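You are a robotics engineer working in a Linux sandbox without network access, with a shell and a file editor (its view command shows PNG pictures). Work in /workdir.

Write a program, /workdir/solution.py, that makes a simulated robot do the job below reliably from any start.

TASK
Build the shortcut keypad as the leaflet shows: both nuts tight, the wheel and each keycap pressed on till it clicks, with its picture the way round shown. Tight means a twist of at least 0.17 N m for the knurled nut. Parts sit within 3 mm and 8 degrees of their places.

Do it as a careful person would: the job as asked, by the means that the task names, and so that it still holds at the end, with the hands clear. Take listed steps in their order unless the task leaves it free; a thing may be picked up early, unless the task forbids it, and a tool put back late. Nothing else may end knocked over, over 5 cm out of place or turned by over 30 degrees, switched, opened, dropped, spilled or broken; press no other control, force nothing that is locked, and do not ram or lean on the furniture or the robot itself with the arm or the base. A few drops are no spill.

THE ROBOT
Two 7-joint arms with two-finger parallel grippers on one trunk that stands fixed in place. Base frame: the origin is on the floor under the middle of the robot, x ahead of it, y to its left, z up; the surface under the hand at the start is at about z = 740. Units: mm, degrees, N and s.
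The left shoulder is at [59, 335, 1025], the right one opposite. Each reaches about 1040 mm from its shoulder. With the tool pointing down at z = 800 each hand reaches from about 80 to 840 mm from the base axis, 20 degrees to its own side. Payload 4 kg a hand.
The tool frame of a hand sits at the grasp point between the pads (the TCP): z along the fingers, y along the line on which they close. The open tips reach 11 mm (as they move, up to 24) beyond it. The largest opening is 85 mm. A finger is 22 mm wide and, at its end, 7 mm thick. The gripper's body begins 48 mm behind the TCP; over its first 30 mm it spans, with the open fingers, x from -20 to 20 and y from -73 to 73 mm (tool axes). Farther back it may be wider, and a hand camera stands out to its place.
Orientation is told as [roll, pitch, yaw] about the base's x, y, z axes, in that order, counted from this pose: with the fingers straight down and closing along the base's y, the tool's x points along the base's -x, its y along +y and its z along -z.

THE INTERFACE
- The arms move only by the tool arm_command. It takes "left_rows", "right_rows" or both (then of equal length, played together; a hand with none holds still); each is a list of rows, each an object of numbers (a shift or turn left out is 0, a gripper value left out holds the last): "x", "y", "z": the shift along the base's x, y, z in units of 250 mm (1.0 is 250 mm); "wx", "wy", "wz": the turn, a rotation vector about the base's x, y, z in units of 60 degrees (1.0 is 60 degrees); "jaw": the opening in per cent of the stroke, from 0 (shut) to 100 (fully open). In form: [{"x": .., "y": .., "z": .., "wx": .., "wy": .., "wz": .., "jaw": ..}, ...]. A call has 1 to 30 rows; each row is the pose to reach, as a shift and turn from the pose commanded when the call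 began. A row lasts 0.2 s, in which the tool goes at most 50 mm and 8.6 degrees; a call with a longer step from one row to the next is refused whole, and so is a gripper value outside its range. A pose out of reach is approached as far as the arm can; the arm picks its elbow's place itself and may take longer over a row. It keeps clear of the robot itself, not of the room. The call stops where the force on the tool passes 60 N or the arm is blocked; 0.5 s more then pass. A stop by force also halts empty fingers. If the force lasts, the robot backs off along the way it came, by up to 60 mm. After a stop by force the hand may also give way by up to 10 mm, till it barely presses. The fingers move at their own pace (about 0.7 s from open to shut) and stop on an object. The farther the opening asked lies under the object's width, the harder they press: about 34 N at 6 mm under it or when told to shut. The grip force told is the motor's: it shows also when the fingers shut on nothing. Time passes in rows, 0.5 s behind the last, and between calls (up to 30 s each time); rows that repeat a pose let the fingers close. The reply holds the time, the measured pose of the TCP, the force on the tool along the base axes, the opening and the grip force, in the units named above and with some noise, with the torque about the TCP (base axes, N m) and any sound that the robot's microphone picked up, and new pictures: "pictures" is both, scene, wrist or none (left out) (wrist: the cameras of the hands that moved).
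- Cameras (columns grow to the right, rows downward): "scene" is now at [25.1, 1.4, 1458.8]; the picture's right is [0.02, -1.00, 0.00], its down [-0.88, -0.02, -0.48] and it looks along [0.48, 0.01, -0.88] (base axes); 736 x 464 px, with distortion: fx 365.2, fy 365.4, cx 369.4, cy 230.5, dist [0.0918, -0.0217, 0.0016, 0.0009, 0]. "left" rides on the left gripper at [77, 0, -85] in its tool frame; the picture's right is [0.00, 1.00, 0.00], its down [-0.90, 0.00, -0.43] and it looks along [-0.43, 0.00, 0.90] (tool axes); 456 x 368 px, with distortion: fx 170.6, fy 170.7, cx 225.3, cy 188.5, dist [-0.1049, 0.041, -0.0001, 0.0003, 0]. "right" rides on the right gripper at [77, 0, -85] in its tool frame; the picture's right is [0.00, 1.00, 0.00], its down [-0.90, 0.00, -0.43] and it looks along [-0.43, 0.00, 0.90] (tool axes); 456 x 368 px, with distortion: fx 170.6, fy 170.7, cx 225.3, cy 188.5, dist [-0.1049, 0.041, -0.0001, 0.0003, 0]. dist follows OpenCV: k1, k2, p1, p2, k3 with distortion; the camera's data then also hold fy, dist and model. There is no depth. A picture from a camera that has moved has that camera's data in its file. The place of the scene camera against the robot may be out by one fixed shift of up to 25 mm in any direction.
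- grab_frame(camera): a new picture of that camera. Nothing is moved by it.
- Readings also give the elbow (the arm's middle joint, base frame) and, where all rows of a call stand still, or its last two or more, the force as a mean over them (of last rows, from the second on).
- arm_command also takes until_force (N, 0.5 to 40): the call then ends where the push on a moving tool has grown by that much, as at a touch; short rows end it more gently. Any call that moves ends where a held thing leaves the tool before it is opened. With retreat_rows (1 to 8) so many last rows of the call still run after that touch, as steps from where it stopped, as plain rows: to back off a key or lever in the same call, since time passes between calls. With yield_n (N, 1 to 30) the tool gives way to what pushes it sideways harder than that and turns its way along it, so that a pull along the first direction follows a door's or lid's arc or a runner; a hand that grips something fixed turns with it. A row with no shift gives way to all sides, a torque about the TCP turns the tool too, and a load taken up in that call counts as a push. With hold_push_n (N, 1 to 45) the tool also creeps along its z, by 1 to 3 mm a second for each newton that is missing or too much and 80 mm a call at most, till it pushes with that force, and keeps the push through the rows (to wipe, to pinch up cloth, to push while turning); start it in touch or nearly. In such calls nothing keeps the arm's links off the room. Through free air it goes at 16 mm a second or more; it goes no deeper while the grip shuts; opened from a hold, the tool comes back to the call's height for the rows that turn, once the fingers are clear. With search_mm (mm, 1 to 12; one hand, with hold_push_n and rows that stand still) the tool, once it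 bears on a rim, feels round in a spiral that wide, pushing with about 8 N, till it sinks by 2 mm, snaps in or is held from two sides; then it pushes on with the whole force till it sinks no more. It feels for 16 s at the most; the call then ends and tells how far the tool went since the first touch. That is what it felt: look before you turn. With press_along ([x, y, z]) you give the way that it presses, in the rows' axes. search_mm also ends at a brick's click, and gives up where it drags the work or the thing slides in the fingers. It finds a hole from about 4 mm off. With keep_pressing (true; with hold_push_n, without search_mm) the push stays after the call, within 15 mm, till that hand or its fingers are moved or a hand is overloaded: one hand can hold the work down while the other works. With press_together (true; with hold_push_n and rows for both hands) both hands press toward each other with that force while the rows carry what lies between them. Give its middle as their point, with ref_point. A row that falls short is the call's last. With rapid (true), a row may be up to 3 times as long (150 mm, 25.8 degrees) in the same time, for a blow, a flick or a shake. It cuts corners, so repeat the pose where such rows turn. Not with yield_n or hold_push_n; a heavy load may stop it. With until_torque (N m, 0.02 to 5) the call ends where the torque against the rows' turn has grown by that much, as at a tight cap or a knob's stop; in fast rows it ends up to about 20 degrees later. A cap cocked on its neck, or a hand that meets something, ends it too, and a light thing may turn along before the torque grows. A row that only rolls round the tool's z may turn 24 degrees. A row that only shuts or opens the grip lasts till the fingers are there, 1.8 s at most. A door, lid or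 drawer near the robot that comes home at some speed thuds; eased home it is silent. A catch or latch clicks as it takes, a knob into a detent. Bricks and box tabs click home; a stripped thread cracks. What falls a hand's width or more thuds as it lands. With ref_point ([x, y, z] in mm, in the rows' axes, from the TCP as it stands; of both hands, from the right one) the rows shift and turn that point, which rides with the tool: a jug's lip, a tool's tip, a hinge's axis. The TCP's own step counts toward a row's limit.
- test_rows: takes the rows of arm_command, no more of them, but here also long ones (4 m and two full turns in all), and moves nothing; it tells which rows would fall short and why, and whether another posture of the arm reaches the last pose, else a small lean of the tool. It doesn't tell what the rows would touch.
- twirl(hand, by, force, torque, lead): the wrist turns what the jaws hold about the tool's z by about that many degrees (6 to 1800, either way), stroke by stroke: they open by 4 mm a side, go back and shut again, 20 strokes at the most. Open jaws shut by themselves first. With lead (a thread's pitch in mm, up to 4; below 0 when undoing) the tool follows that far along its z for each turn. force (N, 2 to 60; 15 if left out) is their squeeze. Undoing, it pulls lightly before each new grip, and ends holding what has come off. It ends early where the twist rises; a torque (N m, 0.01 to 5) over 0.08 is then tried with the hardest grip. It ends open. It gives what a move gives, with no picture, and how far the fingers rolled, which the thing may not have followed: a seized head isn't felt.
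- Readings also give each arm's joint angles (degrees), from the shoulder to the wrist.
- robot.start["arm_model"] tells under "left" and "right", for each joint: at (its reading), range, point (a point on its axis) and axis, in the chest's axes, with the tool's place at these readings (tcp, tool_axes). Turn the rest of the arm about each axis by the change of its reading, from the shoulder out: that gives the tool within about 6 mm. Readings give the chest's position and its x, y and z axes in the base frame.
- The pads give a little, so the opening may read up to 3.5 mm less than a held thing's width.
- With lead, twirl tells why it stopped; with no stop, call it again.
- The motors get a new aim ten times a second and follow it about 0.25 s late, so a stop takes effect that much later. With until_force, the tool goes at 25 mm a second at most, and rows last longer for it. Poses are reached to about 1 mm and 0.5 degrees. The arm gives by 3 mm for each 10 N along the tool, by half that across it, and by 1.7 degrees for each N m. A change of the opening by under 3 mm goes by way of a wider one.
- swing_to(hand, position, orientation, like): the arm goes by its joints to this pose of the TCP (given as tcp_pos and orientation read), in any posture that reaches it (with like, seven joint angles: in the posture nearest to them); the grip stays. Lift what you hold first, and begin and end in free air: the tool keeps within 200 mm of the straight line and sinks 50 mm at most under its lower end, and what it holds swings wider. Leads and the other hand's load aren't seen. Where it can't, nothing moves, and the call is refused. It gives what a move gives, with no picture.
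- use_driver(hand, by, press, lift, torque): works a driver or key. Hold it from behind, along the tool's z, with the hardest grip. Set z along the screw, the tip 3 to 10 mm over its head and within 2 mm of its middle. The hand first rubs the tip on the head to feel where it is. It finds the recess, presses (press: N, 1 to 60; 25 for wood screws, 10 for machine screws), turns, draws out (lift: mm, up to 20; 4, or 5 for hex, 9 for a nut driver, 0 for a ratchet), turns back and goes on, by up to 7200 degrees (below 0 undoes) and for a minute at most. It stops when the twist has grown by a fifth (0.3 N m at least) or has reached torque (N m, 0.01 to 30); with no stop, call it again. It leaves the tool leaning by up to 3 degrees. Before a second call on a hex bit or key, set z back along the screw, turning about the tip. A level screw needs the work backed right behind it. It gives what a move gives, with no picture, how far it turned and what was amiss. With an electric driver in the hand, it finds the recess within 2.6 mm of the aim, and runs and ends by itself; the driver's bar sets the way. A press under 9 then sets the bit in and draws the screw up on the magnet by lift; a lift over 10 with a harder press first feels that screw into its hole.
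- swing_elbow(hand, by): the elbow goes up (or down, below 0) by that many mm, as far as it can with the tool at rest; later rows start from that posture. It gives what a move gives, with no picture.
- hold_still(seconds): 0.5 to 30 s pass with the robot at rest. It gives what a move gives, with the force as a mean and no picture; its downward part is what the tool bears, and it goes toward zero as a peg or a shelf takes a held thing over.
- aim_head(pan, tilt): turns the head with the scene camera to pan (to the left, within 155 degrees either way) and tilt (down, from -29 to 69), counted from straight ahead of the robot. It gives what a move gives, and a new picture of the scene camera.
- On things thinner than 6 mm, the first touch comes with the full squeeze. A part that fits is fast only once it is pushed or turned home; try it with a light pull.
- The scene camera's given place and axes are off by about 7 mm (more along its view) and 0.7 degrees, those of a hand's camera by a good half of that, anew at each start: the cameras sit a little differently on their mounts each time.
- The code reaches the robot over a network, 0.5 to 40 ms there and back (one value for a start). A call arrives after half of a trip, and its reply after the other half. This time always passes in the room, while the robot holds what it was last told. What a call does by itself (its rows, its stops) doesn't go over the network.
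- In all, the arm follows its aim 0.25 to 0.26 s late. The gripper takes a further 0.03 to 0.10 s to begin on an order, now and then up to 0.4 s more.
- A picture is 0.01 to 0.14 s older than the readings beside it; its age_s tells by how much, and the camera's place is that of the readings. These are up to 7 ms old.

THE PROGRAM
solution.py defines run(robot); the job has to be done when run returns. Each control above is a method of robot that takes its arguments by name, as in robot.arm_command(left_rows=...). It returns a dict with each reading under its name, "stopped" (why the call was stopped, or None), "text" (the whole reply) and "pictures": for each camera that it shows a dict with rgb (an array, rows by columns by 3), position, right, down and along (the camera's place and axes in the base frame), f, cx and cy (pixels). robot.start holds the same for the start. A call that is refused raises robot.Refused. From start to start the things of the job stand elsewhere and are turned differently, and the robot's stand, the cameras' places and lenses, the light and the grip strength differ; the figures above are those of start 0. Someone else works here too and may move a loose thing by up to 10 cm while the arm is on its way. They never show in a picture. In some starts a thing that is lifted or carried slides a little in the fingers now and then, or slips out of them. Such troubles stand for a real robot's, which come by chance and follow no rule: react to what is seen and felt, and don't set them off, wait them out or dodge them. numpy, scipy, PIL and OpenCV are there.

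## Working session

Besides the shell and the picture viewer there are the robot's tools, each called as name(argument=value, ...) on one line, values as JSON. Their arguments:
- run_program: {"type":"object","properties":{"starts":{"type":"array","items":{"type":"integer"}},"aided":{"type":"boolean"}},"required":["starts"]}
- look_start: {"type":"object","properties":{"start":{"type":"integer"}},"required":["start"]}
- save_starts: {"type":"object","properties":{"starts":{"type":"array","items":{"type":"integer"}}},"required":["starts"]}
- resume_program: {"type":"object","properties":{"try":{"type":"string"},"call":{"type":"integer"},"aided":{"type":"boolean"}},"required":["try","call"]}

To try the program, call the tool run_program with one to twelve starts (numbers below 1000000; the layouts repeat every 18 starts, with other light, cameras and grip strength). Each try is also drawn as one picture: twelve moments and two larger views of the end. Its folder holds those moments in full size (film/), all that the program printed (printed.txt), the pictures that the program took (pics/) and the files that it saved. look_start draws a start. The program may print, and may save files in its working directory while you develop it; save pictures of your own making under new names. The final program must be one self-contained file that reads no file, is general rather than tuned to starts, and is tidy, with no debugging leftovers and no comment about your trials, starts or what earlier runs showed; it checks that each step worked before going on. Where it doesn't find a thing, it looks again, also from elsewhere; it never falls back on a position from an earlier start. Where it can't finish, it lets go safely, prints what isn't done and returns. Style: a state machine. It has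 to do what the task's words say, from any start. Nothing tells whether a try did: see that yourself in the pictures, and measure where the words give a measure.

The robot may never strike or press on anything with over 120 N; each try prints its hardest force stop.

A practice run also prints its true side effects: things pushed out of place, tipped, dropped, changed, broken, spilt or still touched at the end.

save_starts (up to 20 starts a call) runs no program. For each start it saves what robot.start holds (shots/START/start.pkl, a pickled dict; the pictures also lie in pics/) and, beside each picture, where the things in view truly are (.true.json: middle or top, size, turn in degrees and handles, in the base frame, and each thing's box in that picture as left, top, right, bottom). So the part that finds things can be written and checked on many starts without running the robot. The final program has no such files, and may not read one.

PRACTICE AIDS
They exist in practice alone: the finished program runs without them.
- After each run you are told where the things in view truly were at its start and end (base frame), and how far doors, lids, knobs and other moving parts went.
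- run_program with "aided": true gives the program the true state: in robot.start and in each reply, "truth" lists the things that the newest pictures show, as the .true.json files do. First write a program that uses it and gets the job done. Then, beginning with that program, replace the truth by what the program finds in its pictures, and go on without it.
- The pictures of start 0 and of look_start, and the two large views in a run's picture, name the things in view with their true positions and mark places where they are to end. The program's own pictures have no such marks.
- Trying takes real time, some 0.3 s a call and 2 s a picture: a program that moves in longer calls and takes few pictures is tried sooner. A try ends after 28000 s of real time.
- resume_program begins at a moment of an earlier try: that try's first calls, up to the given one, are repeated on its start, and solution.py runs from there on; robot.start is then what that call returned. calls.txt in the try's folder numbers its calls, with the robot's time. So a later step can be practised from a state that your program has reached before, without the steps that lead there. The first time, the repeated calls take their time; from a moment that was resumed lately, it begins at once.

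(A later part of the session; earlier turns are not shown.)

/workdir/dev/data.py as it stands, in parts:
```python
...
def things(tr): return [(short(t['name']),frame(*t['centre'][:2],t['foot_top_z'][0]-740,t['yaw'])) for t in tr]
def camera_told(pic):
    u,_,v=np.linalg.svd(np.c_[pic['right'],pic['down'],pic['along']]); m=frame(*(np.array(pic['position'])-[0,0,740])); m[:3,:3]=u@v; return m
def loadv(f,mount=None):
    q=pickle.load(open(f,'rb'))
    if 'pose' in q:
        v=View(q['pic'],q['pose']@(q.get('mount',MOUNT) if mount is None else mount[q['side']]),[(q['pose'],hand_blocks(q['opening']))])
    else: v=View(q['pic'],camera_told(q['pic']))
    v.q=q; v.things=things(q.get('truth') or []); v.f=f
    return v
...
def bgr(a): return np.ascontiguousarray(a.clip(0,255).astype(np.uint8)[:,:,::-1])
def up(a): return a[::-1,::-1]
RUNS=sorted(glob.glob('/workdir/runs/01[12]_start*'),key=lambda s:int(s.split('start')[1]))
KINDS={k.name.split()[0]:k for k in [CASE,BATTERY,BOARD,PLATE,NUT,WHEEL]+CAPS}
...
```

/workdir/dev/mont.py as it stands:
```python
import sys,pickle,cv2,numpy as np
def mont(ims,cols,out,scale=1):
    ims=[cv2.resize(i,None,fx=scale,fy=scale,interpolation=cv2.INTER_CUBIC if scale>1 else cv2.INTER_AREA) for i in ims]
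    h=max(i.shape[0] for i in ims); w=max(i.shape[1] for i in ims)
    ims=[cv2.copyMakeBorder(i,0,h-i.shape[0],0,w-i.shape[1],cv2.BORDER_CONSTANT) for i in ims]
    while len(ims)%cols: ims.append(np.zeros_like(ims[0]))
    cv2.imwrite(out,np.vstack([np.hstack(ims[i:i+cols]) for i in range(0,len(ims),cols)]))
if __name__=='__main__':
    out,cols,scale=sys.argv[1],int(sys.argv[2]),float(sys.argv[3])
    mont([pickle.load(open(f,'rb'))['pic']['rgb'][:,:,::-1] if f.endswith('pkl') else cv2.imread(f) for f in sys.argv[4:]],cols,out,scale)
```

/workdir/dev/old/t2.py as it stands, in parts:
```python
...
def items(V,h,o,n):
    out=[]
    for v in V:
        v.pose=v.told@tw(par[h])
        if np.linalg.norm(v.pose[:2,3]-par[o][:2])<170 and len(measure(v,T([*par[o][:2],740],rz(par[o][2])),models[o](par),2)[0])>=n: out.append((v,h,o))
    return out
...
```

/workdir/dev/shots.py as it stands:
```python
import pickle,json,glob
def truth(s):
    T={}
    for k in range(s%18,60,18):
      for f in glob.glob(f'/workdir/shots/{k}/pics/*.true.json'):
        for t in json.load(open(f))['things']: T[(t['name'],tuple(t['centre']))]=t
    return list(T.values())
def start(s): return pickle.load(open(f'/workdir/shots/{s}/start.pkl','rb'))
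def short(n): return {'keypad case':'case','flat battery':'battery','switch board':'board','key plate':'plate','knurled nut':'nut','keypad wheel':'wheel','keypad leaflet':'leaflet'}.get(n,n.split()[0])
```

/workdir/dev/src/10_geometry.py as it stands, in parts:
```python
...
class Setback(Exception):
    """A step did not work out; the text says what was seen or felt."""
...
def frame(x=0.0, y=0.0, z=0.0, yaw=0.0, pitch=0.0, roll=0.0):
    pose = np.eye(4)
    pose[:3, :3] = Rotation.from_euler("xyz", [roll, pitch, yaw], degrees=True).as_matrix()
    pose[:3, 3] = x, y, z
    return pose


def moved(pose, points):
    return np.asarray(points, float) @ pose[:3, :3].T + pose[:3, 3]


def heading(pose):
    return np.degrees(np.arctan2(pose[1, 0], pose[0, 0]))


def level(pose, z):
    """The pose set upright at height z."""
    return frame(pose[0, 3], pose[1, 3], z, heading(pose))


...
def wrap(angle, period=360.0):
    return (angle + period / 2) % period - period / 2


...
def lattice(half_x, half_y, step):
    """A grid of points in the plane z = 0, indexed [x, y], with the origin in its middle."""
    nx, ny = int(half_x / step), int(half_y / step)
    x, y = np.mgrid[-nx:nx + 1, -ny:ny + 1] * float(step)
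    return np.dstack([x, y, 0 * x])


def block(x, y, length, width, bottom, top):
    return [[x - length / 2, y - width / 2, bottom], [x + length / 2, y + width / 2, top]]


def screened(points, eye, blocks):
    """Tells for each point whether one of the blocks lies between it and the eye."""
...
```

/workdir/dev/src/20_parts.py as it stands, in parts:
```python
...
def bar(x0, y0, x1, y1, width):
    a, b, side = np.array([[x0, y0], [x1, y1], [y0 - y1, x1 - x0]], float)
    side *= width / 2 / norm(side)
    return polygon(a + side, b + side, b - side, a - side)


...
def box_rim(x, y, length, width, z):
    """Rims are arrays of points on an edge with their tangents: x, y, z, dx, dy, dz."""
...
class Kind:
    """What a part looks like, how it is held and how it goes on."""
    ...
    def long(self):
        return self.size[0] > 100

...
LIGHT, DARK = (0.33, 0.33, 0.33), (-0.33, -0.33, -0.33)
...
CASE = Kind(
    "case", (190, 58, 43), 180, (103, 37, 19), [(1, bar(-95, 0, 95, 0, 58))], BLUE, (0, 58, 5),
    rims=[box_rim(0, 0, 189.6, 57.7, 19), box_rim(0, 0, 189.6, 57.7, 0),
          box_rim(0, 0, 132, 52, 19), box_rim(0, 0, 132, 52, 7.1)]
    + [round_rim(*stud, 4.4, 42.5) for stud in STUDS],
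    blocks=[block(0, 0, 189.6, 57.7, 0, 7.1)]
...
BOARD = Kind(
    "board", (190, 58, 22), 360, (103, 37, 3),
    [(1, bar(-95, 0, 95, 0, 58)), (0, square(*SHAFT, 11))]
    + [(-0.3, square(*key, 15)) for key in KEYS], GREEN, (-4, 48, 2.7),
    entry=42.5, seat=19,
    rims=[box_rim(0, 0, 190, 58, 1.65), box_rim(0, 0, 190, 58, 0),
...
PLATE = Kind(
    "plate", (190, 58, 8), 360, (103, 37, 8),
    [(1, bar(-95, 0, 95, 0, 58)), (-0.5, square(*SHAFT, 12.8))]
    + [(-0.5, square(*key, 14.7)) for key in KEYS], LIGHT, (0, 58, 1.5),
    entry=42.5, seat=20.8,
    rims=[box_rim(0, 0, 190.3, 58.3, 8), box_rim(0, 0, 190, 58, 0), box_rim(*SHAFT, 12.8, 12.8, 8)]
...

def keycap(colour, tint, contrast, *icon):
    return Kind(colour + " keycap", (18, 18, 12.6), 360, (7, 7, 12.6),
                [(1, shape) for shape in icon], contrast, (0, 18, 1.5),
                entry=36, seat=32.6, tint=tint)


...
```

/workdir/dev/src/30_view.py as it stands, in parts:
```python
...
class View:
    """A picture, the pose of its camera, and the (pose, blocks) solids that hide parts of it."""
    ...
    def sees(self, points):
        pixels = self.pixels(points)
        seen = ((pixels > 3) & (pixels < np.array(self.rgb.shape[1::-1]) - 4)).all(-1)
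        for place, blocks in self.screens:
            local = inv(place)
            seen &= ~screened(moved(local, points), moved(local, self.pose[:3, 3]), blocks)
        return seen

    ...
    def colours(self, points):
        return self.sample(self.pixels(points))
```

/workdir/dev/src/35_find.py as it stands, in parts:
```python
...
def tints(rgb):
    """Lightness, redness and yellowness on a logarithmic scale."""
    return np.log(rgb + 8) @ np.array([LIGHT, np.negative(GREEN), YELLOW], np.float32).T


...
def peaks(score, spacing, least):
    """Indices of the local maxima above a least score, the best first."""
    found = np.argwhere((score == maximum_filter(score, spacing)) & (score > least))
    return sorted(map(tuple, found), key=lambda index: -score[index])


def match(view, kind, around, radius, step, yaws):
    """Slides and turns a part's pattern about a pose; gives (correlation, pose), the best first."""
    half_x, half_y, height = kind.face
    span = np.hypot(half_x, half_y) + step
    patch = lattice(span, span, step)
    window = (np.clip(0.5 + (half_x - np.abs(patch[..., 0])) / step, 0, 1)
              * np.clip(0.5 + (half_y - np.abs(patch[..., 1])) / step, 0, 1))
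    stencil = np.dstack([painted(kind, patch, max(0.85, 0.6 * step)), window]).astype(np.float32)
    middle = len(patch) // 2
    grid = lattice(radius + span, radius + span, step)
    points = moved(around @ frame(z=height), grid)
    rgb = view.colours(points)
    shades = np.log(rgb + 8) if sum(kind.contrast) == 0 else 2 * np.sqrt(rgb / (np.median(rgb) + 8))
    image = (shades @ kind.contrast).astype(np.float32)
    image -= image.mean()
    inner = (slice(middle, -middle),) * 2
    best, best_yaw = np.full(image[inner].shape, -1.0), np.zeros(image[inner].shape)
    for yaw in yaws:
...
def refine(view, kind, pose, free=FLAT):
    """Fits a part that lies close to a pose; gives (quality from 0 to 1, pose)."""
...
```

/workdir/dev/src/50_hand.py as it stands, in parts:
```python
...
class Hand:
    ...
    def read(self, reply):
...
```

```bash
cd /workdir/dev; python3 - <<'EOF'
s=open('src/35_find.py').read()
s=s.replace("grid = lattice(radius + span, radius + span, step)","grid = lattice(*(np.broadcast_to(radius, 2) + span), step)")
open('src/35_find.py','w').write(s)
s=open('src/20_parts.py').read()
s=s.replace('''

def keycap(''','''
# The leaflet leans back on its stand; its frame lies in the middle of its foot.
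SHEET = frame(roll=63) @ frame(y=148.5)
SHEET_RIM = box_rim(0, 0, 420, 297, 0)[::3]
LEAFLET = Kind(
    "leaflet", (420, 135, 265), 360, (240, 30, 0), [(1, bar(-212, 30, 212, 30, 60))], LIGHT, None,
    rims=[np.c_[moved(SHEET, SHEET_RIM[:, :3]), SHEET_RIM[:, 3:] @ SHEET[:3, :3].T]])


def keycap(''',1)
open('src/20_parts.py','w').write(s)
EOF
cat > src/40_survey.py <<'EOF'

# ---------------------------------------------------------------- the table from above

FIELD = frame(480, -20)         # the middle of what is searched, and its half length and width
FIELD_SIZE = (330, 560)


class Survey:
    """What the head camera shows: the bare table, the leaflet, the long parts, small things."""

    def __init__(self, view, wanted):
        """Wanted maps each long part that is to be found to the height at which it lies."""
        self.view = view
        self.points = moved(FIELD @ frame(z=7), lattice(*FIELD_SIZE, 2))
        self.tint = tints(view.colours(self.points))
        self.leaflet = self.find_leaflet()
        view.screens = self.leaflet
        self.bare, self.table = self.find_table()
        self.long = {}
        for kind, height in wanted.items():
            found = match(view, kind, FIELD @ frame(z=height), FIELD_SIZE, 4, np.arange(0, 180, 6))
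            found = [fit for _, pose in found[:3] if self.value(self.table, pose[:3, 3]) for fit in
                     match(view, kind, pose, 6, 1.5, np.r_[-4:5, 176:185])]
            score, pose = max(found, key=lambda fit: fit[0], default=(0, None))
            if score > 0.6:
                self.long[kind] = pose
        self.spots = self.find_spots()

    def find_leaflet(self):
        """The leaflet as a list of solids, empty if it is not seen."""
        found = match(self.view, LEAFLET, frame(720), (200, 300), 4, np.arange(-120, -59, 2))
        fits = [refine(self.view, LEAFLET, pose) for _, pose in found[:4]]
        quality, pose = max(fits, key=lambda fit: fit[0], default=(0, None))
        return [(pose @ SHEET, [block(0, 0, 420, 297, -20, 0)])] if quality > 0.3 else []

    def find_table(self):
        """Masks of the bare table, which is grey and smooth, and of the table with all on it."""
        smooth = gaussian_filter(self.tint, (1.2, 1.2, 0))
        middle = norm(self.points[..., :2] - [450, 0], axis=2) < 180
        grey = norm((smooth - np.median(smooth[middle], 0))[..., 1:], axis=2) < 0.12
        even = norm(np.dstack(np.gradient(smooth, axis=(0, 1))), axis=2) < 0.028
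        mask = (grey & even & self.view.sees(self.points)).astype(np.uint8)
        labels = cv2.connectedComponents(cv2.morphologyEx(mask, cv2.MORPH_OPEN, np.ones((5, 5))))[1]
        table = np.zeros_like(mask)
        main = labels == 1 + np.bincount(labels[middle], minlength=2)[1:].argmax()
        if main.sum() < 5000:
            raise Setback("the table is not seen")
        cv2.fillConvexPoly(table, cv2.convexHull(np.argwhere(main)[:, ::-1]), 1)
        return mask & table, table

    def value(self, layer, points):
        """What a map of the table holds at these points."""
        index = np.rint((points[..., :2] - self.points[0, 0, :2]) / 2).astype(int)
        index = index.clip(0, np.array(layer.shape) - 1)
        return layer[index[..., 0], index[..., 1]]

    def find_spots(self):
        """(pose, tint) of everything small that stands out from the table around it."""
        clear = self.table.astype(bool) & self.view.sees(self.points - [0, 0, 12])
        for kind, pose in self.long.items():
            local = inv(level(pose, 0))
            top = pose[2, 3] + kind.face[2]
            blocks = [block(0, 0, 198, 66, 0, top + 6), block(0, 0, 194, 56, 0, 50 if top > 15 else 16)]
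            clear &= ~screened(moved(local, self.points), moved(local, self.view.pose[:3, 3]), blocks)
        self.bare = self.bare & clear
        weight = self.bare.astype(np.float32)[..., None] + 1e-4
        ground = gaussian_filter(self.tint * weight, (7, 7, 0)) / gaussian_filter(weight, (7, 7, 0))
        relief = (self.tint - ground) * clear[..., None]
        strength = gaussian_filter(norm(relief * [1.7, 1, 1], axis=2), 3)
        colour = gaussian_filter(relief, (2.5, 2.5, 0))
        return [(frame(*self.points[i][:2]), colour[i]) for i in peaks(strength, 17, 0.16)]

EOF
cat > tsurvey.py <<'EOF'
from data import *
import time
from shots import start,truth
V=[loadv(r+'/scene.pkl') for r in RUNS]
if len(sys.argv)>1:
  V=[]
  for s in [0,10,12,14]+list(range(18,28)):
    p=start(s)['pictures']['scene']; v=View(p,camera_told(p)); v.things=things(truth(s)); v.f='shot%d'%s; V.append(v)
ims=[];F={}
for v in V:
    t=time.time(); S=Survey(v,{CASE:0,BOARD:0,PLATE:0}); t=time.time()-t
    T=dict(v.things); o=[]
    off=np.mean([(p-T[k.name])[:2,3] for k,p in S.long.items()],0)
    for k,p in S.long.items(): o.append('%s %s %d'%(k.name[0],((p-T[k.name])[:2,3]-off).round(),wrap(heading(p)-heading(T[k.name]),k.period)))
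    if 'leaflet' in T and S.leaflet: l=S.leaflet[0][0]@inv(SHEET); o.append('L %s %.1f'%(((l-T['leaflet']@frame(y=-96))[:2,3]-off).round(),heading(l)-heading(T['leaflet'])))
    for n,p in v.things:
        if n in KINDS and not KINDS[n].long:
            q,c=min(S.spots,key=lambda s:norm((s[0]-p)[:2,3]-off))
            if norm((q-p)[:2,3]-off)>28: o.append('MISS '+n)
            else: F.setdefault(n,[]).append(c)
    print(v.f[-17:],len(S.leaflet),len(S.spots),round(t,1),*o)
    im=bgr(v.colours(S.points)); im[S.table==0]//=3; im[...,0][(S.bare==0)&(S.table>0)]|=128
    for p,c in S.spots: i=((p[:2,3]-S.points[0,0,:2])/2).astype(int); cv2.circle(im,(int(i[1]),int(i[0])),9,(0,255,255))
    ims.append(up(im))
for n,f in F.items(): print(n,np.mean(f,0),np.std(f,0))
mont(ims,4,'../tmp/a.png',.8)
EOF
python3 tsurvey.py
```

```text
_start1/scene.pkl 1 32 1.4 c [ -5. -11.] 1 b [ 1. -9.] 1 p [ 3. 20.] 179
_start2/scene.pkl 1 35 1.4 c [  0. -12.] 0 p [-0. 12.] -180
_start3/scene.pkl 1 30 1.3 c [-3.  2.] -1 b [3. 1.] 0 p [-0. -3.] -1
_start4/scene.pkl 1 29 1.6 c [-2. -9.] 0 b [  4. -10.] 0 p [-1. 19.] -180
_start5/scene.pkl 1 29 1.3 c [-4.  0.] 0 b [5. 1.] 0 p [-1. -1.] 0
_start6/scene.pkl 1 43 1.5 c [ 1. -4.] 2 b [  1. -14.] 2 p [-2. 17.] -179
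_start7/scene.pkl 1 34 1.5 c [ -6. -13.] 1 b [ 3. -8.] -1 p [ 3. 21.] 179
_start8/scene.pkl 1 37 1.6 c [-2.  1.] -1 b [ 2. -0.] 1 p [-0. -1.] 0
_start9/scene.pkl 1 35 1.4 c [ -2. -11.] 0 b [ 4. -9.] 0 p [-2. 20.] -179
start11/scene.pkl 1 34 1.6 c [ -3. -10.] -1 b [ 4. -9.] -1 p [-1. 19.] -179
start13/scene.pkl 1 26 1.7 c [-3. -0.] 0 b [3. 0.] 1 p [-0. -0.] -1
start15/scene.pkl 1 34 1.4 c [-4. -2.] 0 b [2. 2.] -1 p [ 2. -0.] 0
start16/scene.pkl 1 35 1.5 c [ 1. -9.] 0 b [ 6. -9.] 0 p [-8. 17.] -180
start17/scene.pkl 1 32 1.5 c [ 1. -3.] 0 b [  7. -13.] -1 p [-9. 16.] -180
battery [0.15 0.08 0.28] [0.19 0.03 0.13]
nut [0.23 0.02 0.05] [0.25 0.02 0.03]
red [-0.46  0.74  0.51] [0.15 0.09 0.08]
green [-0.48 -0.42  0.12] [0.16 0.07 0.03]
yellow [-0.15  0.16  1.1 ] [0.07 0.01 0.14]
blue [-0.28 -0.23 -0.51] [0.12 0.04 0.05]
white [0.2  0.03 0.09] [0.08 0.02 0.04]
black [-0.76  0.05  0.1 ] [0.16 0.02 0.04]
orange [-0.37  0.55  0.86] [0.12 0.04 0.11]
purple [-0.18  0.25 -0.24] [0.24 0.07 0.05]
wheel [-0.72  0.21  0.69] [0.18 0.02 0.1 ]
```

View /workdir/tmp/a.png

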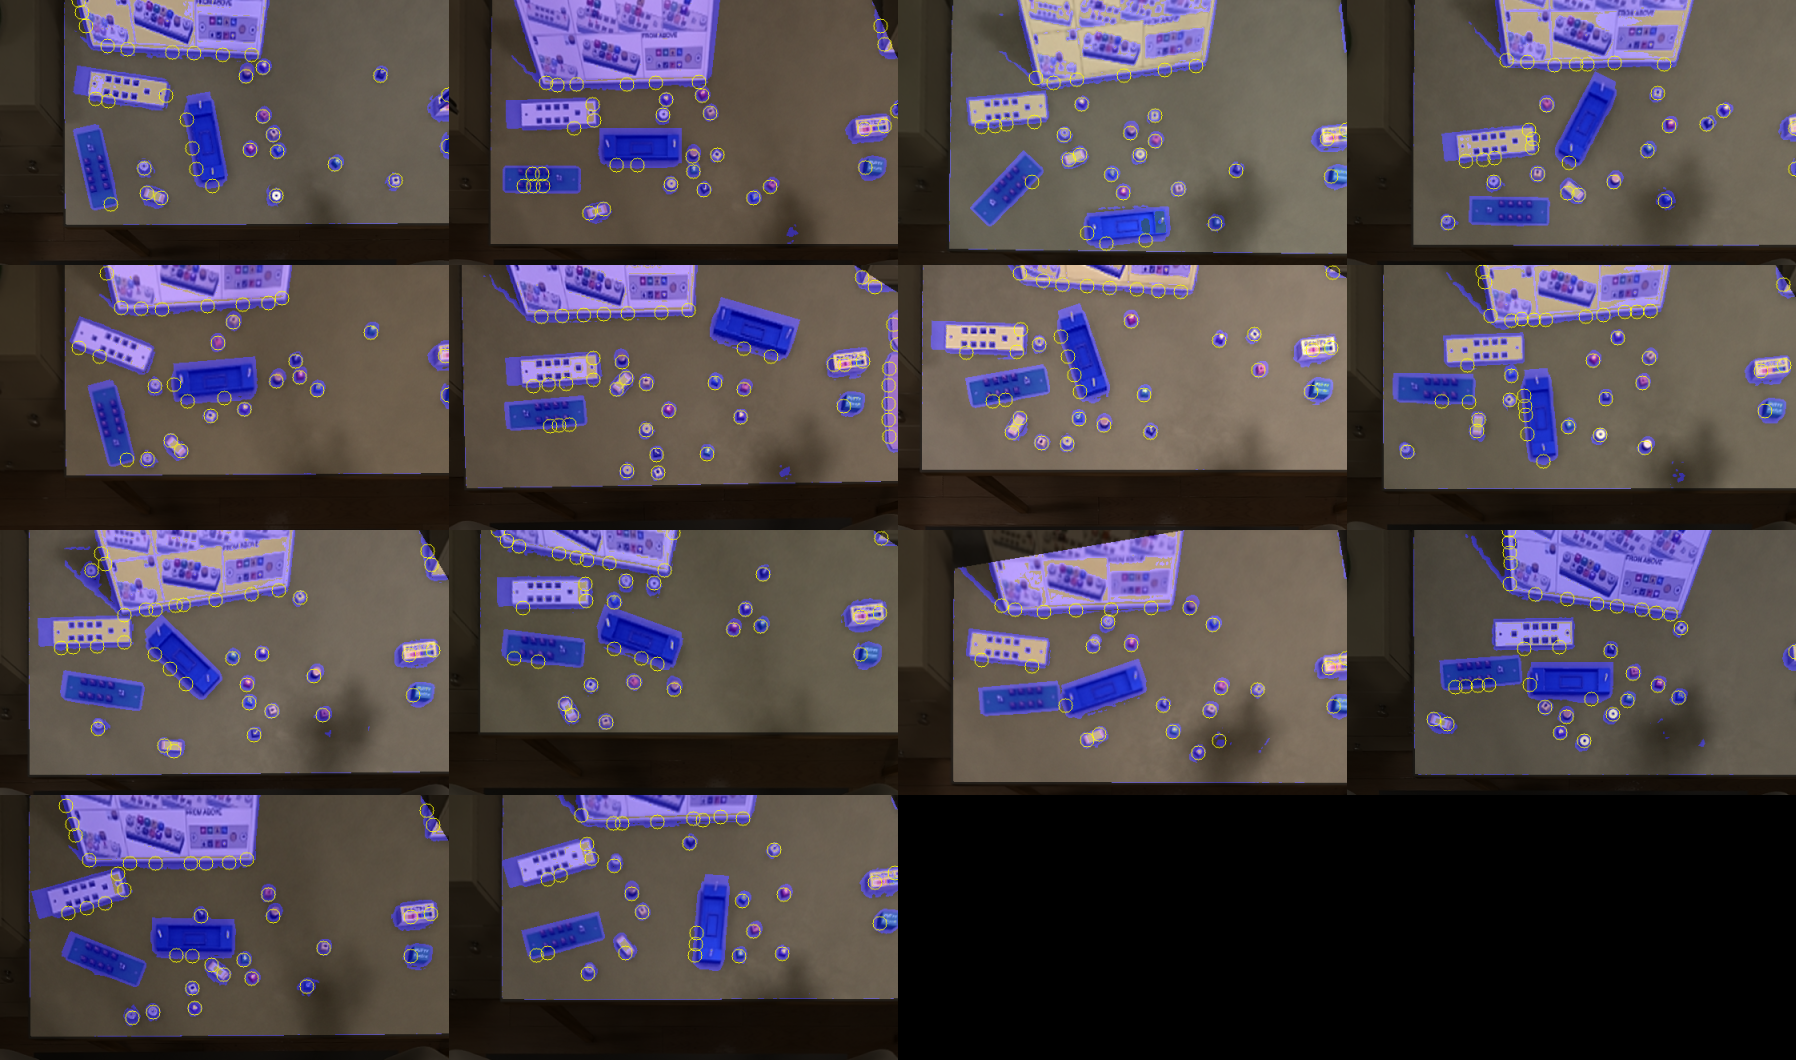

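```bash
cd /workdir/dev; cat > src/40_survey.py <<'EOF'

# ---------------------------------------------------------------- the table from above

FIELD = frame(480, -20)         # the middle of what is searched, and its half length and width
FIELD_SIZE = (330, 560)


class Survey:
    """What the head camera shows: the bare table, the leaflet, the larger parts, small spots."""

    def __init__(self, view, wanted):
        """Wanted maps each larger part that is to be found to the height at which it lies."""
        self.view = view
        self.points = moved(FIELD, lattice(*FIELD_SIZE, 2))
        self.tint = tints(view.colours(self.points))
        self.leaflet = self.find_leaflet()
        view.screens = [(pose, [block(0, 0, 436, 313, -20, 5)]) for pose, _ in self.leaflet]
        smooth, self.table = self.find_table()
        self.parts = {}
        for kind, height in wanted.items():
            score, pose = self.find_part(kind, height)
            if score > 0.6:
                self.parts[kind] = pose
                length, width, top = kind.size
                view.screens.append((level(pose, 0), [
                    block(0, 0, length + 10, width + 10, -1, height + min(top, 19)),
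                    block(0, 0, length, width - 10, -1, 48 if height else 0)]))
        self.open = self.table & view.sees(self.points)
        self.bare = self.open & smooth
        self.spots = self.find_spots()

    def find_leaflet(self):
        """The leaflet as a list of solids, empty if it is not seen."""
        found = match(self.view, LEAFLET, frame(720), (200, 300), 4, np.arange(-120, -59, 2))
        fits = [refine(self.view, LEAFLET, pose) for _, pose in found[:4]]
        quality, pose = max(fits, key=lambda fit: fit[0], default=(0, None))
        return [(pose @ SHEET, [block(0, 0, 420, 297, -20, 0)])] if quality > 0.3 else []

    def find_table(self):
        """Masks of what is grey and smooth, and of the table top with all that lies on it."""
        tint = gaussian_filter(self.tint, (1.2, 1.2, 0))
        middle = norm(self.points[..., :2] - [450, 0], axis=2) < 180
        grey = norm((tint - np.median(tint[middle], 0))[..., 1:], axis=2) < 0.12
        even = norm(np.dstack(np.gradient(tint, axis=(0, 1))), axis=2) < 0.032
        smooth = binary_opening(grey & even & self.view.sees(self.points), np.ones((5, 5)))
        patches = label(smooth)[0]
        main = patches == 1 + np.bincount(patches[middle], minlength=2)[1:].argmax()
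        if main.sum() < 5000:
            raise Setback("the table is not seen")
        outline = cv2.convexHull(np.argwhere(main)[:, ::-1])
        return smooth, cv2.fillConvexPoly(np.zeros(main.shape, np.uint8), outline, 1) > 0

    def find_part(self, kind, height):
        step, stride = (4, 6) if kind.long else (2.5, 12)
        found = match(self.view, kind, FIELD @ frame(z=height), FIELD_SIZE, step,
                      np.arange(0, kind.period, stride))
        found = [pose for _, pose in found if self.value(self.table, pose[:3, 3])]
        fits = [fit for pose in found[:3] for fit in match(self.view, kind, pose, 6, 1.5, range(-5, 6))]
        return max(fits, key=lambda fit: fit[0], default=(0, None))

    def find_spots(self):
        """(pose, tint) of everything small that stands out from the table around it."""
        weight = self.bare[..., None] + 1e-4
        ground = gaussian_filter(self.tint * weight, (7, 7, 0)) / gaussian_filter(weight, (7, 7, 0))
        relief = (self.tint - ground) * self.open[..., None]
        strength = gaussian_filter(norm(relief * [1.7, 1, 1], axis=2), 3)
        colour = gaussian_filter(relief, (2.5, 2.5, 0))
        eye = self.view.pose[:3, 3]
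        middles = self.points + (eye - self.points) * 8 / eye[2]
        return [(frame(*middles[i][:2]), colour[i]) for i in peaks(strength, 17, 0.16)]

    def value(self, layer, points):
        """What a map of the table holds at these points."""
        index = np.rint((points[..., :2] - self.points[0, 0, :2]) / 2).astype(int)
        index = index.clip(0, np.array(layer.shape) - 1)
        return layer[index[..., 0], index[..., 1]]

EOF
sed -i 's/from scipy.ndimage import .*/from scipy.ndimage import binary_opening, gaussian_filter, gaussian_filter1d, label, maximum_filter/' src/10_geometry.py
sed -i 's/S\.long/S.parts/g; s/PLATE:0}/PLATE:0,BATTERY:0}/; s/and not KINDS\[n\].long/and KINDS[n].size[0]<30/; s/T=dict(v.things)/T=dict(sorted(v.things+[t for t in things(truth(int(re.findall(r"(?:start|shot)(\\d+)",v.f)[0]))) if t[0]=="leaflet"],key=lambda t:t[1][1,3]))/; s/^import time/import time,re/; s/^for n,f in F.*//' tsurvey.py
python3 tsurvey.py 1; cp ../tmp/a.png ../tmp/b.png;  python3 tsurvey.py
```

```text
shot0 1 25 1.7 c [-3.  4.] 0 b [ 3. -0.] 0 p [-1. -2.] 0 b [ 1. -2.] 3 L [ 5. -1.] 0.8
shot10 1 23 1.4 c [-3.  0.] 1 b [ 1. -1.] 1 p [ 1. -1.] 1 b [1. 2.] -5
shot12 1 26 1.6 c [-1.  3.] 0 b [2. 2.] 0 p [-4. -3.] 0 b [ 2. -2.] 0 L [-0.  5.] 1.4
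shot14 1 24 1.8 c [-3. -1.] 1 b [1. 1.] 0 p [2. 1.] 1 b [ 0. -1.] 0 L [9. 1.] 0.7
shot18 1 30 1.6 c [-3. -1.] 1 b [3. 0.] 0 p [0. 2.] 1 b [-1. -1.] 3 L [11. -1.] 1.5
shot19 1 27 1.7 c [-4.  1.] 0 b [3. 0.] -1 p [-1. -3.] 0 b [1. 1.] -3 L [2. 1.] 0.3
shot20 1 29 1.8 c [-5.  3.] -1 b [ 5. -0.] -1 p [-1. -3.] -1 b [2. 1.] -1 L [-1.  5.] -0.2
shot21 1 28 1.8 c [-2. -1.] 0 b [1. 2.] 0 p [ 0. -0.] 0 b [ 1. -0.] 0 L [2. 0.] -0.3
shot22 1 24 1.8 c [-7.  3.] 0 b [ 4. -0.] 0 p [-1. -5.] 0 b [4. 2.] 3 L [-4. -2.] -0.3
shot23 1 22 1.5 c [-5.  1.] 1 b [3. 0.] 0 p [-1. -3.] 0 b [3. 2.] 0 L [4. 2.] 0.7
shot24 1 39 1.5 b [2. 1.] 0 p [-1. -2.] -1 b [-1.  1.] 0
shot25 1 28 1.7 c [-7. -0.] 0 b [4. 1.] -1 p [ 0. -2.] -1 b [3. 2.] -1
shot26 1 27 1.7 c [-5. -1.] -1 b [3. 2.] 0 p [ 0. -0.] 0 b [ 1. -1.] -1 L [4. 2.] -0.5
shot27 1 32 1.9 c [-2.  0.] 0 b [1. 0.] 0 p [-1.  1.] 1 b [ 2. -2.] 4 L [ 15. -32.] 1.1
_start1/scene.pkl 1 21 1.8 c [-3. -0.] 1 b [3. 1.] 1 p [-0. -0.] -1 b [ 1. -0.] -3 L [4. 2.] 0.0
_start2/scene.pkl 1 21 1.7 c [-4.  3.] 0 b [ 3. -2.] -1 p [-4. -3.] 0 b [4. 2.] 0 L [-2. -5.] 0.4
_start3/scene.pkl 1 20 1.7 c [-2.  2.] -1 b [4. 1.] 0 p [-0. -3.] -1 b [-1.  0.] 0 L [-0. -3.] 0.9
_start4/scene.pkl 1 16 1.6 c [-4.  1.] 0 b [2. 0.] 0 p [-0. -1.] 0 b [2. 0.] 1 L [ 3. -1.] -0.2
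_start5/scene.pkl 1 20 1.5 c [-4.  1.] 0 b [3. 1.] 0 p [-2. -1.] 0 b [ 3. -1.] -1 L [4. 2.] 0.5
_start6/scene.pkl 1 32 1.4 c [0. 7.] 2 b [ 1. -3.] 2 p [-2. -3.] 0 b [ 1. -1.] 0
_start7/scene.pkl 1 25 1.6 c [-5. -3.] 1 b [3. 2.] -1 p [2. 1.] 0 b [0. 0.] 1
_start8/scene.pkl 1 23 1.7 c [-2.  1.] -1 b [ 1. -0.] 1 p [-1. -1.] 0 b [ 2. -0.] -1 L [4. 1.] 0.0
_start9/scene.pkl 1 23 1.6 c [-3. -1.] 0 b [2. 1.] 0 p [-1. -1.] 1 b [ 2. -0.] 1 L [5. 1.] 0.8
start11/scene.pkl 1 19 1.7 c [-5. -0.] -1 b [4. 2.] -1 p [-2. -1.] 0 b [ 4. -0.] 1
start13/scene.pkl 1 21 1.7 c [-3.  0.] 0 b [3. 1.] 1 p [-1. -2.] -1 b [2. 1.] 1 L [3. 2.] 0.9
start15/scene.pkl 1 20 1.4 c [-4. -2.] 0 b [2. 1.] -1 p [ 3. -0.] 0 b [-1.  1.] -1 L [ 7. -5.] 0.2
start16/scene.pkl 1 19 1.7 c [-2.  2.] 0 b [ 1. -1.] 0 p [-3. -3.] 1 b [4. 3.] 1 L [ 3. -0.] 0.4
start17/scene.pkl 1 20 1.6 c [-2.  6.] 0 b [ 4. -3.] -1 p [-4. -5.] 0 b [2. 2.] 1 L [-0. -4.] 0.6
```

View /workdir/tmp/b.png

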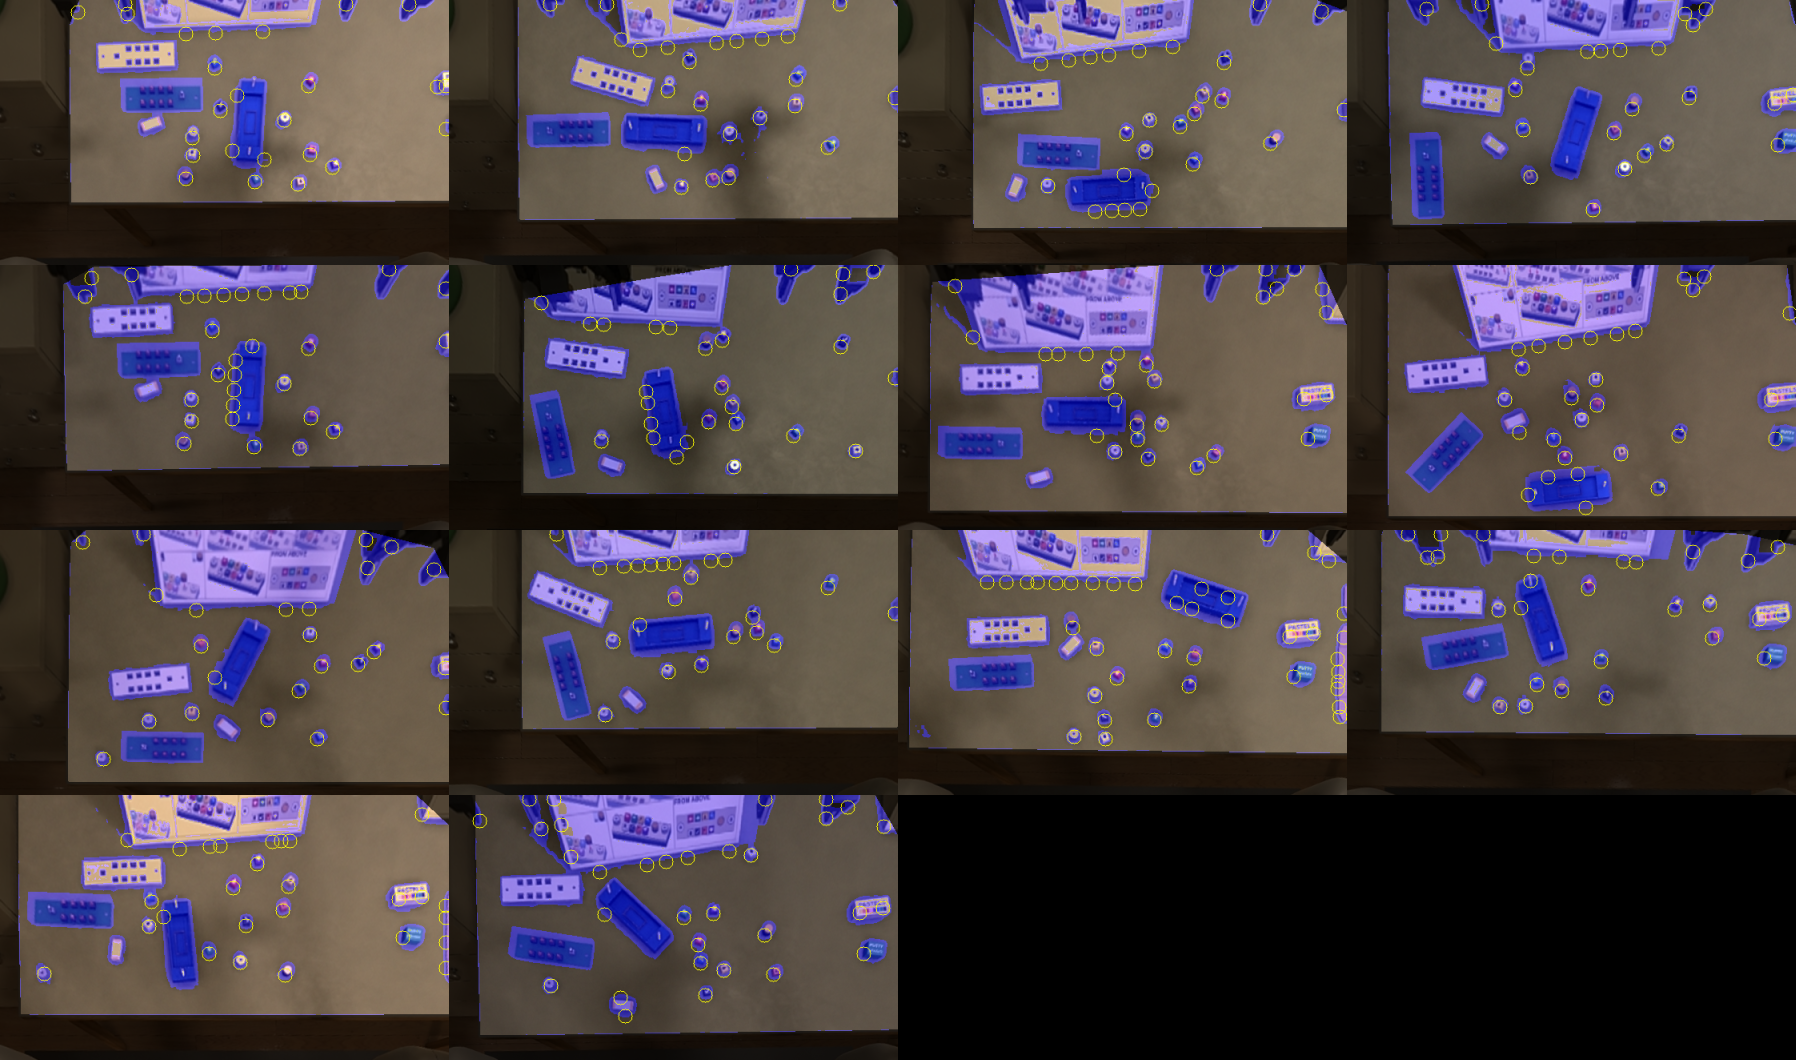

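```bash
cd /workdir/dev; python3 - <<'EOF'
s=open('src/20_parts.py').read()
s=s.replace('180, (103, 37, 19), [(1, bar(-95, 0, 95, 0, 58))]','180, (106, 41, 13), [(1, bar(-97, 0, 97, 0, 62))]')
open('src/20_parts.py','w').write(s)
s=open('src/40_survey.py').read()
s=s.replace("fits = [refine(self.view, LEAFLET, pose) for _, pose in found[:4]]","fits = [refine(self.view, LEAFLET, pose @ frame(x)) for _, pose in found[:3]\n                for x in (-36, -18, 0, 18, 36)]")
s=s.replace("        return [(frame(*middles[i][:2]), colour[i]) for i in peaks(strength, 17, 0.16)]","        return [(frame(*middles[i][:2]), colour[i]) for i in peaks(strength, 17, 0.17)\n                if self.margin[i] > 9]")
s=s.replace("        self.bare = self.open & smooth\n","        self.bare = self.open & smooth\n        self.margin = distance_transform_edt(self.open, 2)\n")
open('src/40_survey.py','w').write(s)
s=open('src/10_geometry.py').read()
s=s.replace("from scipy.ndimage import binary_opening, gaussian_filter, gaussian_filter1d, label, maximum_filter","from scipy.ndimage import (binary_opening, distance_transform_edt, gaussian_filter,\n                           gaussian_filter1d, label, maximum_filter)")
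open('src/10_geometry.py','w').write(s)
EOF
python3 tsurvey.py 1 | cut -c1-34,70-; python3 tsurvey.py | cut -c1-44,84-; head -3 ../runs/010_start0/calls.txt; tail -n 3 ../runs/006_start0/calls.txt; head -3 ../runs/009_start0/calls.txt; head -c 1500 ../runs/010_start0/printed.txt
```

```text
shot0 1 18 1.7 c [0. 3.] 0 b [2. 0[ 4. -0.] 0.8
shot10 1 15 1.9 c [-0.  0.] 1 b [-5
shot12 1 14 1.7 c [2. 3.] 0 b [2.  [-1.  5.] 1.4
shot14 1 19 2.2 c [ 1. -1.] 1 b [- L [8. 1.] 0.7
shot18 1 17 2.1 c [ 0. -3.] 1 b [2 L [10. -0.] 1.5
shot19 1 16 1.7 c [-1.  1.] 0 b [2 L [1. 1.] 0.3
shot20 1 20 1.4 c [-4.  3.] -1 b [] -1 L [-2.  5.] -0.2
shot21 1 16 2.0 c [ 0. -1.] 0 b [1 L [1. 0.] -0.3
shot22 1 18 1.9 c [-3.  2.] 0 b [  L [-6. -2.] -0.3
shot23 1 13 2.0 c [-1.  1.] 1 b [  L [3. 2.] 0.7
shot24 1 25 1.8 c [-7.  1.] 0 b [5
shot25 1 22 2.0 c [-4. -0.] -1 b [-1
shot26 1 19 1.9 c [-2. -0.] -1 b [-1 L [3. 1.] -0.5
shot27 1 20 2.1 c [1. 1.] 0 b [-0. L [7. 4.] 1.1
_start1/scene.pkl 1 13 2.0 c [-0. -0.] 1 b [L [3. 2.] 0.0
_start2/scene.pkl 1 15 2.1 c [-2.  3.] 0 b [ [-4.  8.] 1.0
_start3/scene.pkl 1 13 2.0 c [-1.  2.] -1 b L [-1. -3.] 0.9
_start4/scene.pkl 1 12 1.9 c [-1. -0.] 0 b [3. -1.] -0.2
_start5/scene.pkl 1 13 1.6 c [-1.  1.] 0 b [ [3. 2.] 0.5
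_start6/scene.pkl 1 23 1.9 c [3. 5.] 2 b [-1
_start7/scene.pkl 1 14 2.0 c [-1. -2.] 1 b [
_start8/scene.pkl 1 14 2.0 c [-0.  1.] -1 b 1 L [3. 1.] 0.0
_start9/scene.pkl 1 15 1.9 c [ 0. -1.] 0 b [[4. 1.] 0.8
start11/scene.pkl 1 14 1.9 c [-2.  1.] -1 b 
start13/scene.pkl 1 15 1.7 c [-0.  1.] 0 b [2. 1.] 1.0
start15/scene.pkl 1 12 1.5 c [-2. -2.] 0 b [L [ 6. -6.] 0.1
start16/scene.pkl 1 15 1.5 c [-0.  2.] 0 b [[3. 5.] 0.5
start17/scene.pkl 1 15 1.6 c [2. 5.] 0 b [ 3-2. -3.] 0.6
1 1.8 s arm_command
2 3.9 s arm_command
3 4.7 s arm_command
90 185.1 s grab_frame
91 215.8 s twirl
92 215.8 s grab_frame
1 1.8 s arm_command
2 3.9 s arm_command
3 4.7 s arm_command
back t 219.7 [415.5 -74.4 801. ] [-0.8, -0.7, -123.8] F [0.1, 0.6, -0.2] M [-0.01, -0.01, -0.01] w 34.6 0.0  []
   fine err 6 [-0.33  0.19  0.1 ]
grip t 225.9 [415.5 -76.3 795.8] [-0.1, -0.1, -124.5] F [-1.7, 0.1, 0.8] M [-0.02, 0.01, 0.02] w 22.8 8.5  []
roll t 229.4 [415.5 -75.8 795.2] [-0.1, 0.0, 5.5] F [-1.0, 0.3, 0.1] M [-0.02, -0.03, 0.02] w 22.8 8.9  []
back t 235.1 [415.7 -75.1 796.1] [0.0, -0.1, -114.4] F [-0.2, -0.5, -1.3] M [-0.01, -0.01, 0.01] w 32.6 0.0  []
   fine err 0 [-0.03 -0.31 -0.2 ]
grip t 237.0 [415.7 -75.6 795.3] [0.0, -0.1, -123.9] F [-1.6, 0.5, 0.0] M [0.0, 0.01, -0.02] w 22.4 6.2  []
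roll t 240.5 [415.7 -75.4 795.2] [0.0, -0.1, 6.1] F [-1.7, 0.9, 0.7] M [0.03, 0.01, -0.02] w 22.4 5.1  []
back t 245.5 [416.3 -76.2 795.6] [0.2, 0.3, -113.8] F [0.1, 0.6, 0.5] M [-0.04, 0.02, 0.03] w 31.7 0.0  []
   fine err 1 [0.37 0.09 0.4 ]
grip t 248.2 [416.2 -75.8 796. ] [0.1, -0.3, -123.9] F [0.3, 0.0, 0.5] M [-0.04, 0.0, 0.01] w 22.9 10.0  []
roll t 252.8 [415.6 -75.4 795.3] [-0.1, 0.0, 5.8] F [-0.3, 0.5, 0.2] M [0.02, -0.05, 0.03] w 22.9 8.8  []
[('keypad c', [497.0, -83.0, 761.0], -5.0, 0, [740.0, 782.0]), ('knurled ', [415.0, -76.0, 777.0], -115.0, 0, [769.0, 785.0])]
back t 257.6 [415.  -76.3 795.6] [0.0, -0.2, -154.1] F [0.3, -0.2, 0.7] M [-0.02, 0.03, -0.03] w 32.5 0.1  []
   fine err 1 [ 0.07 -0.11 -0.6 ]
grip t 260.1 [416.2 -75.5 794.5] [-0.1, -0.2, -154.3] F [-0.5, 1.5, 0.3] M [-0.02, -0.03, 0.02] w 22.5 34.2  []
step t 260.9 [416.2 -75.6 794.5] [-0.1, -0
```

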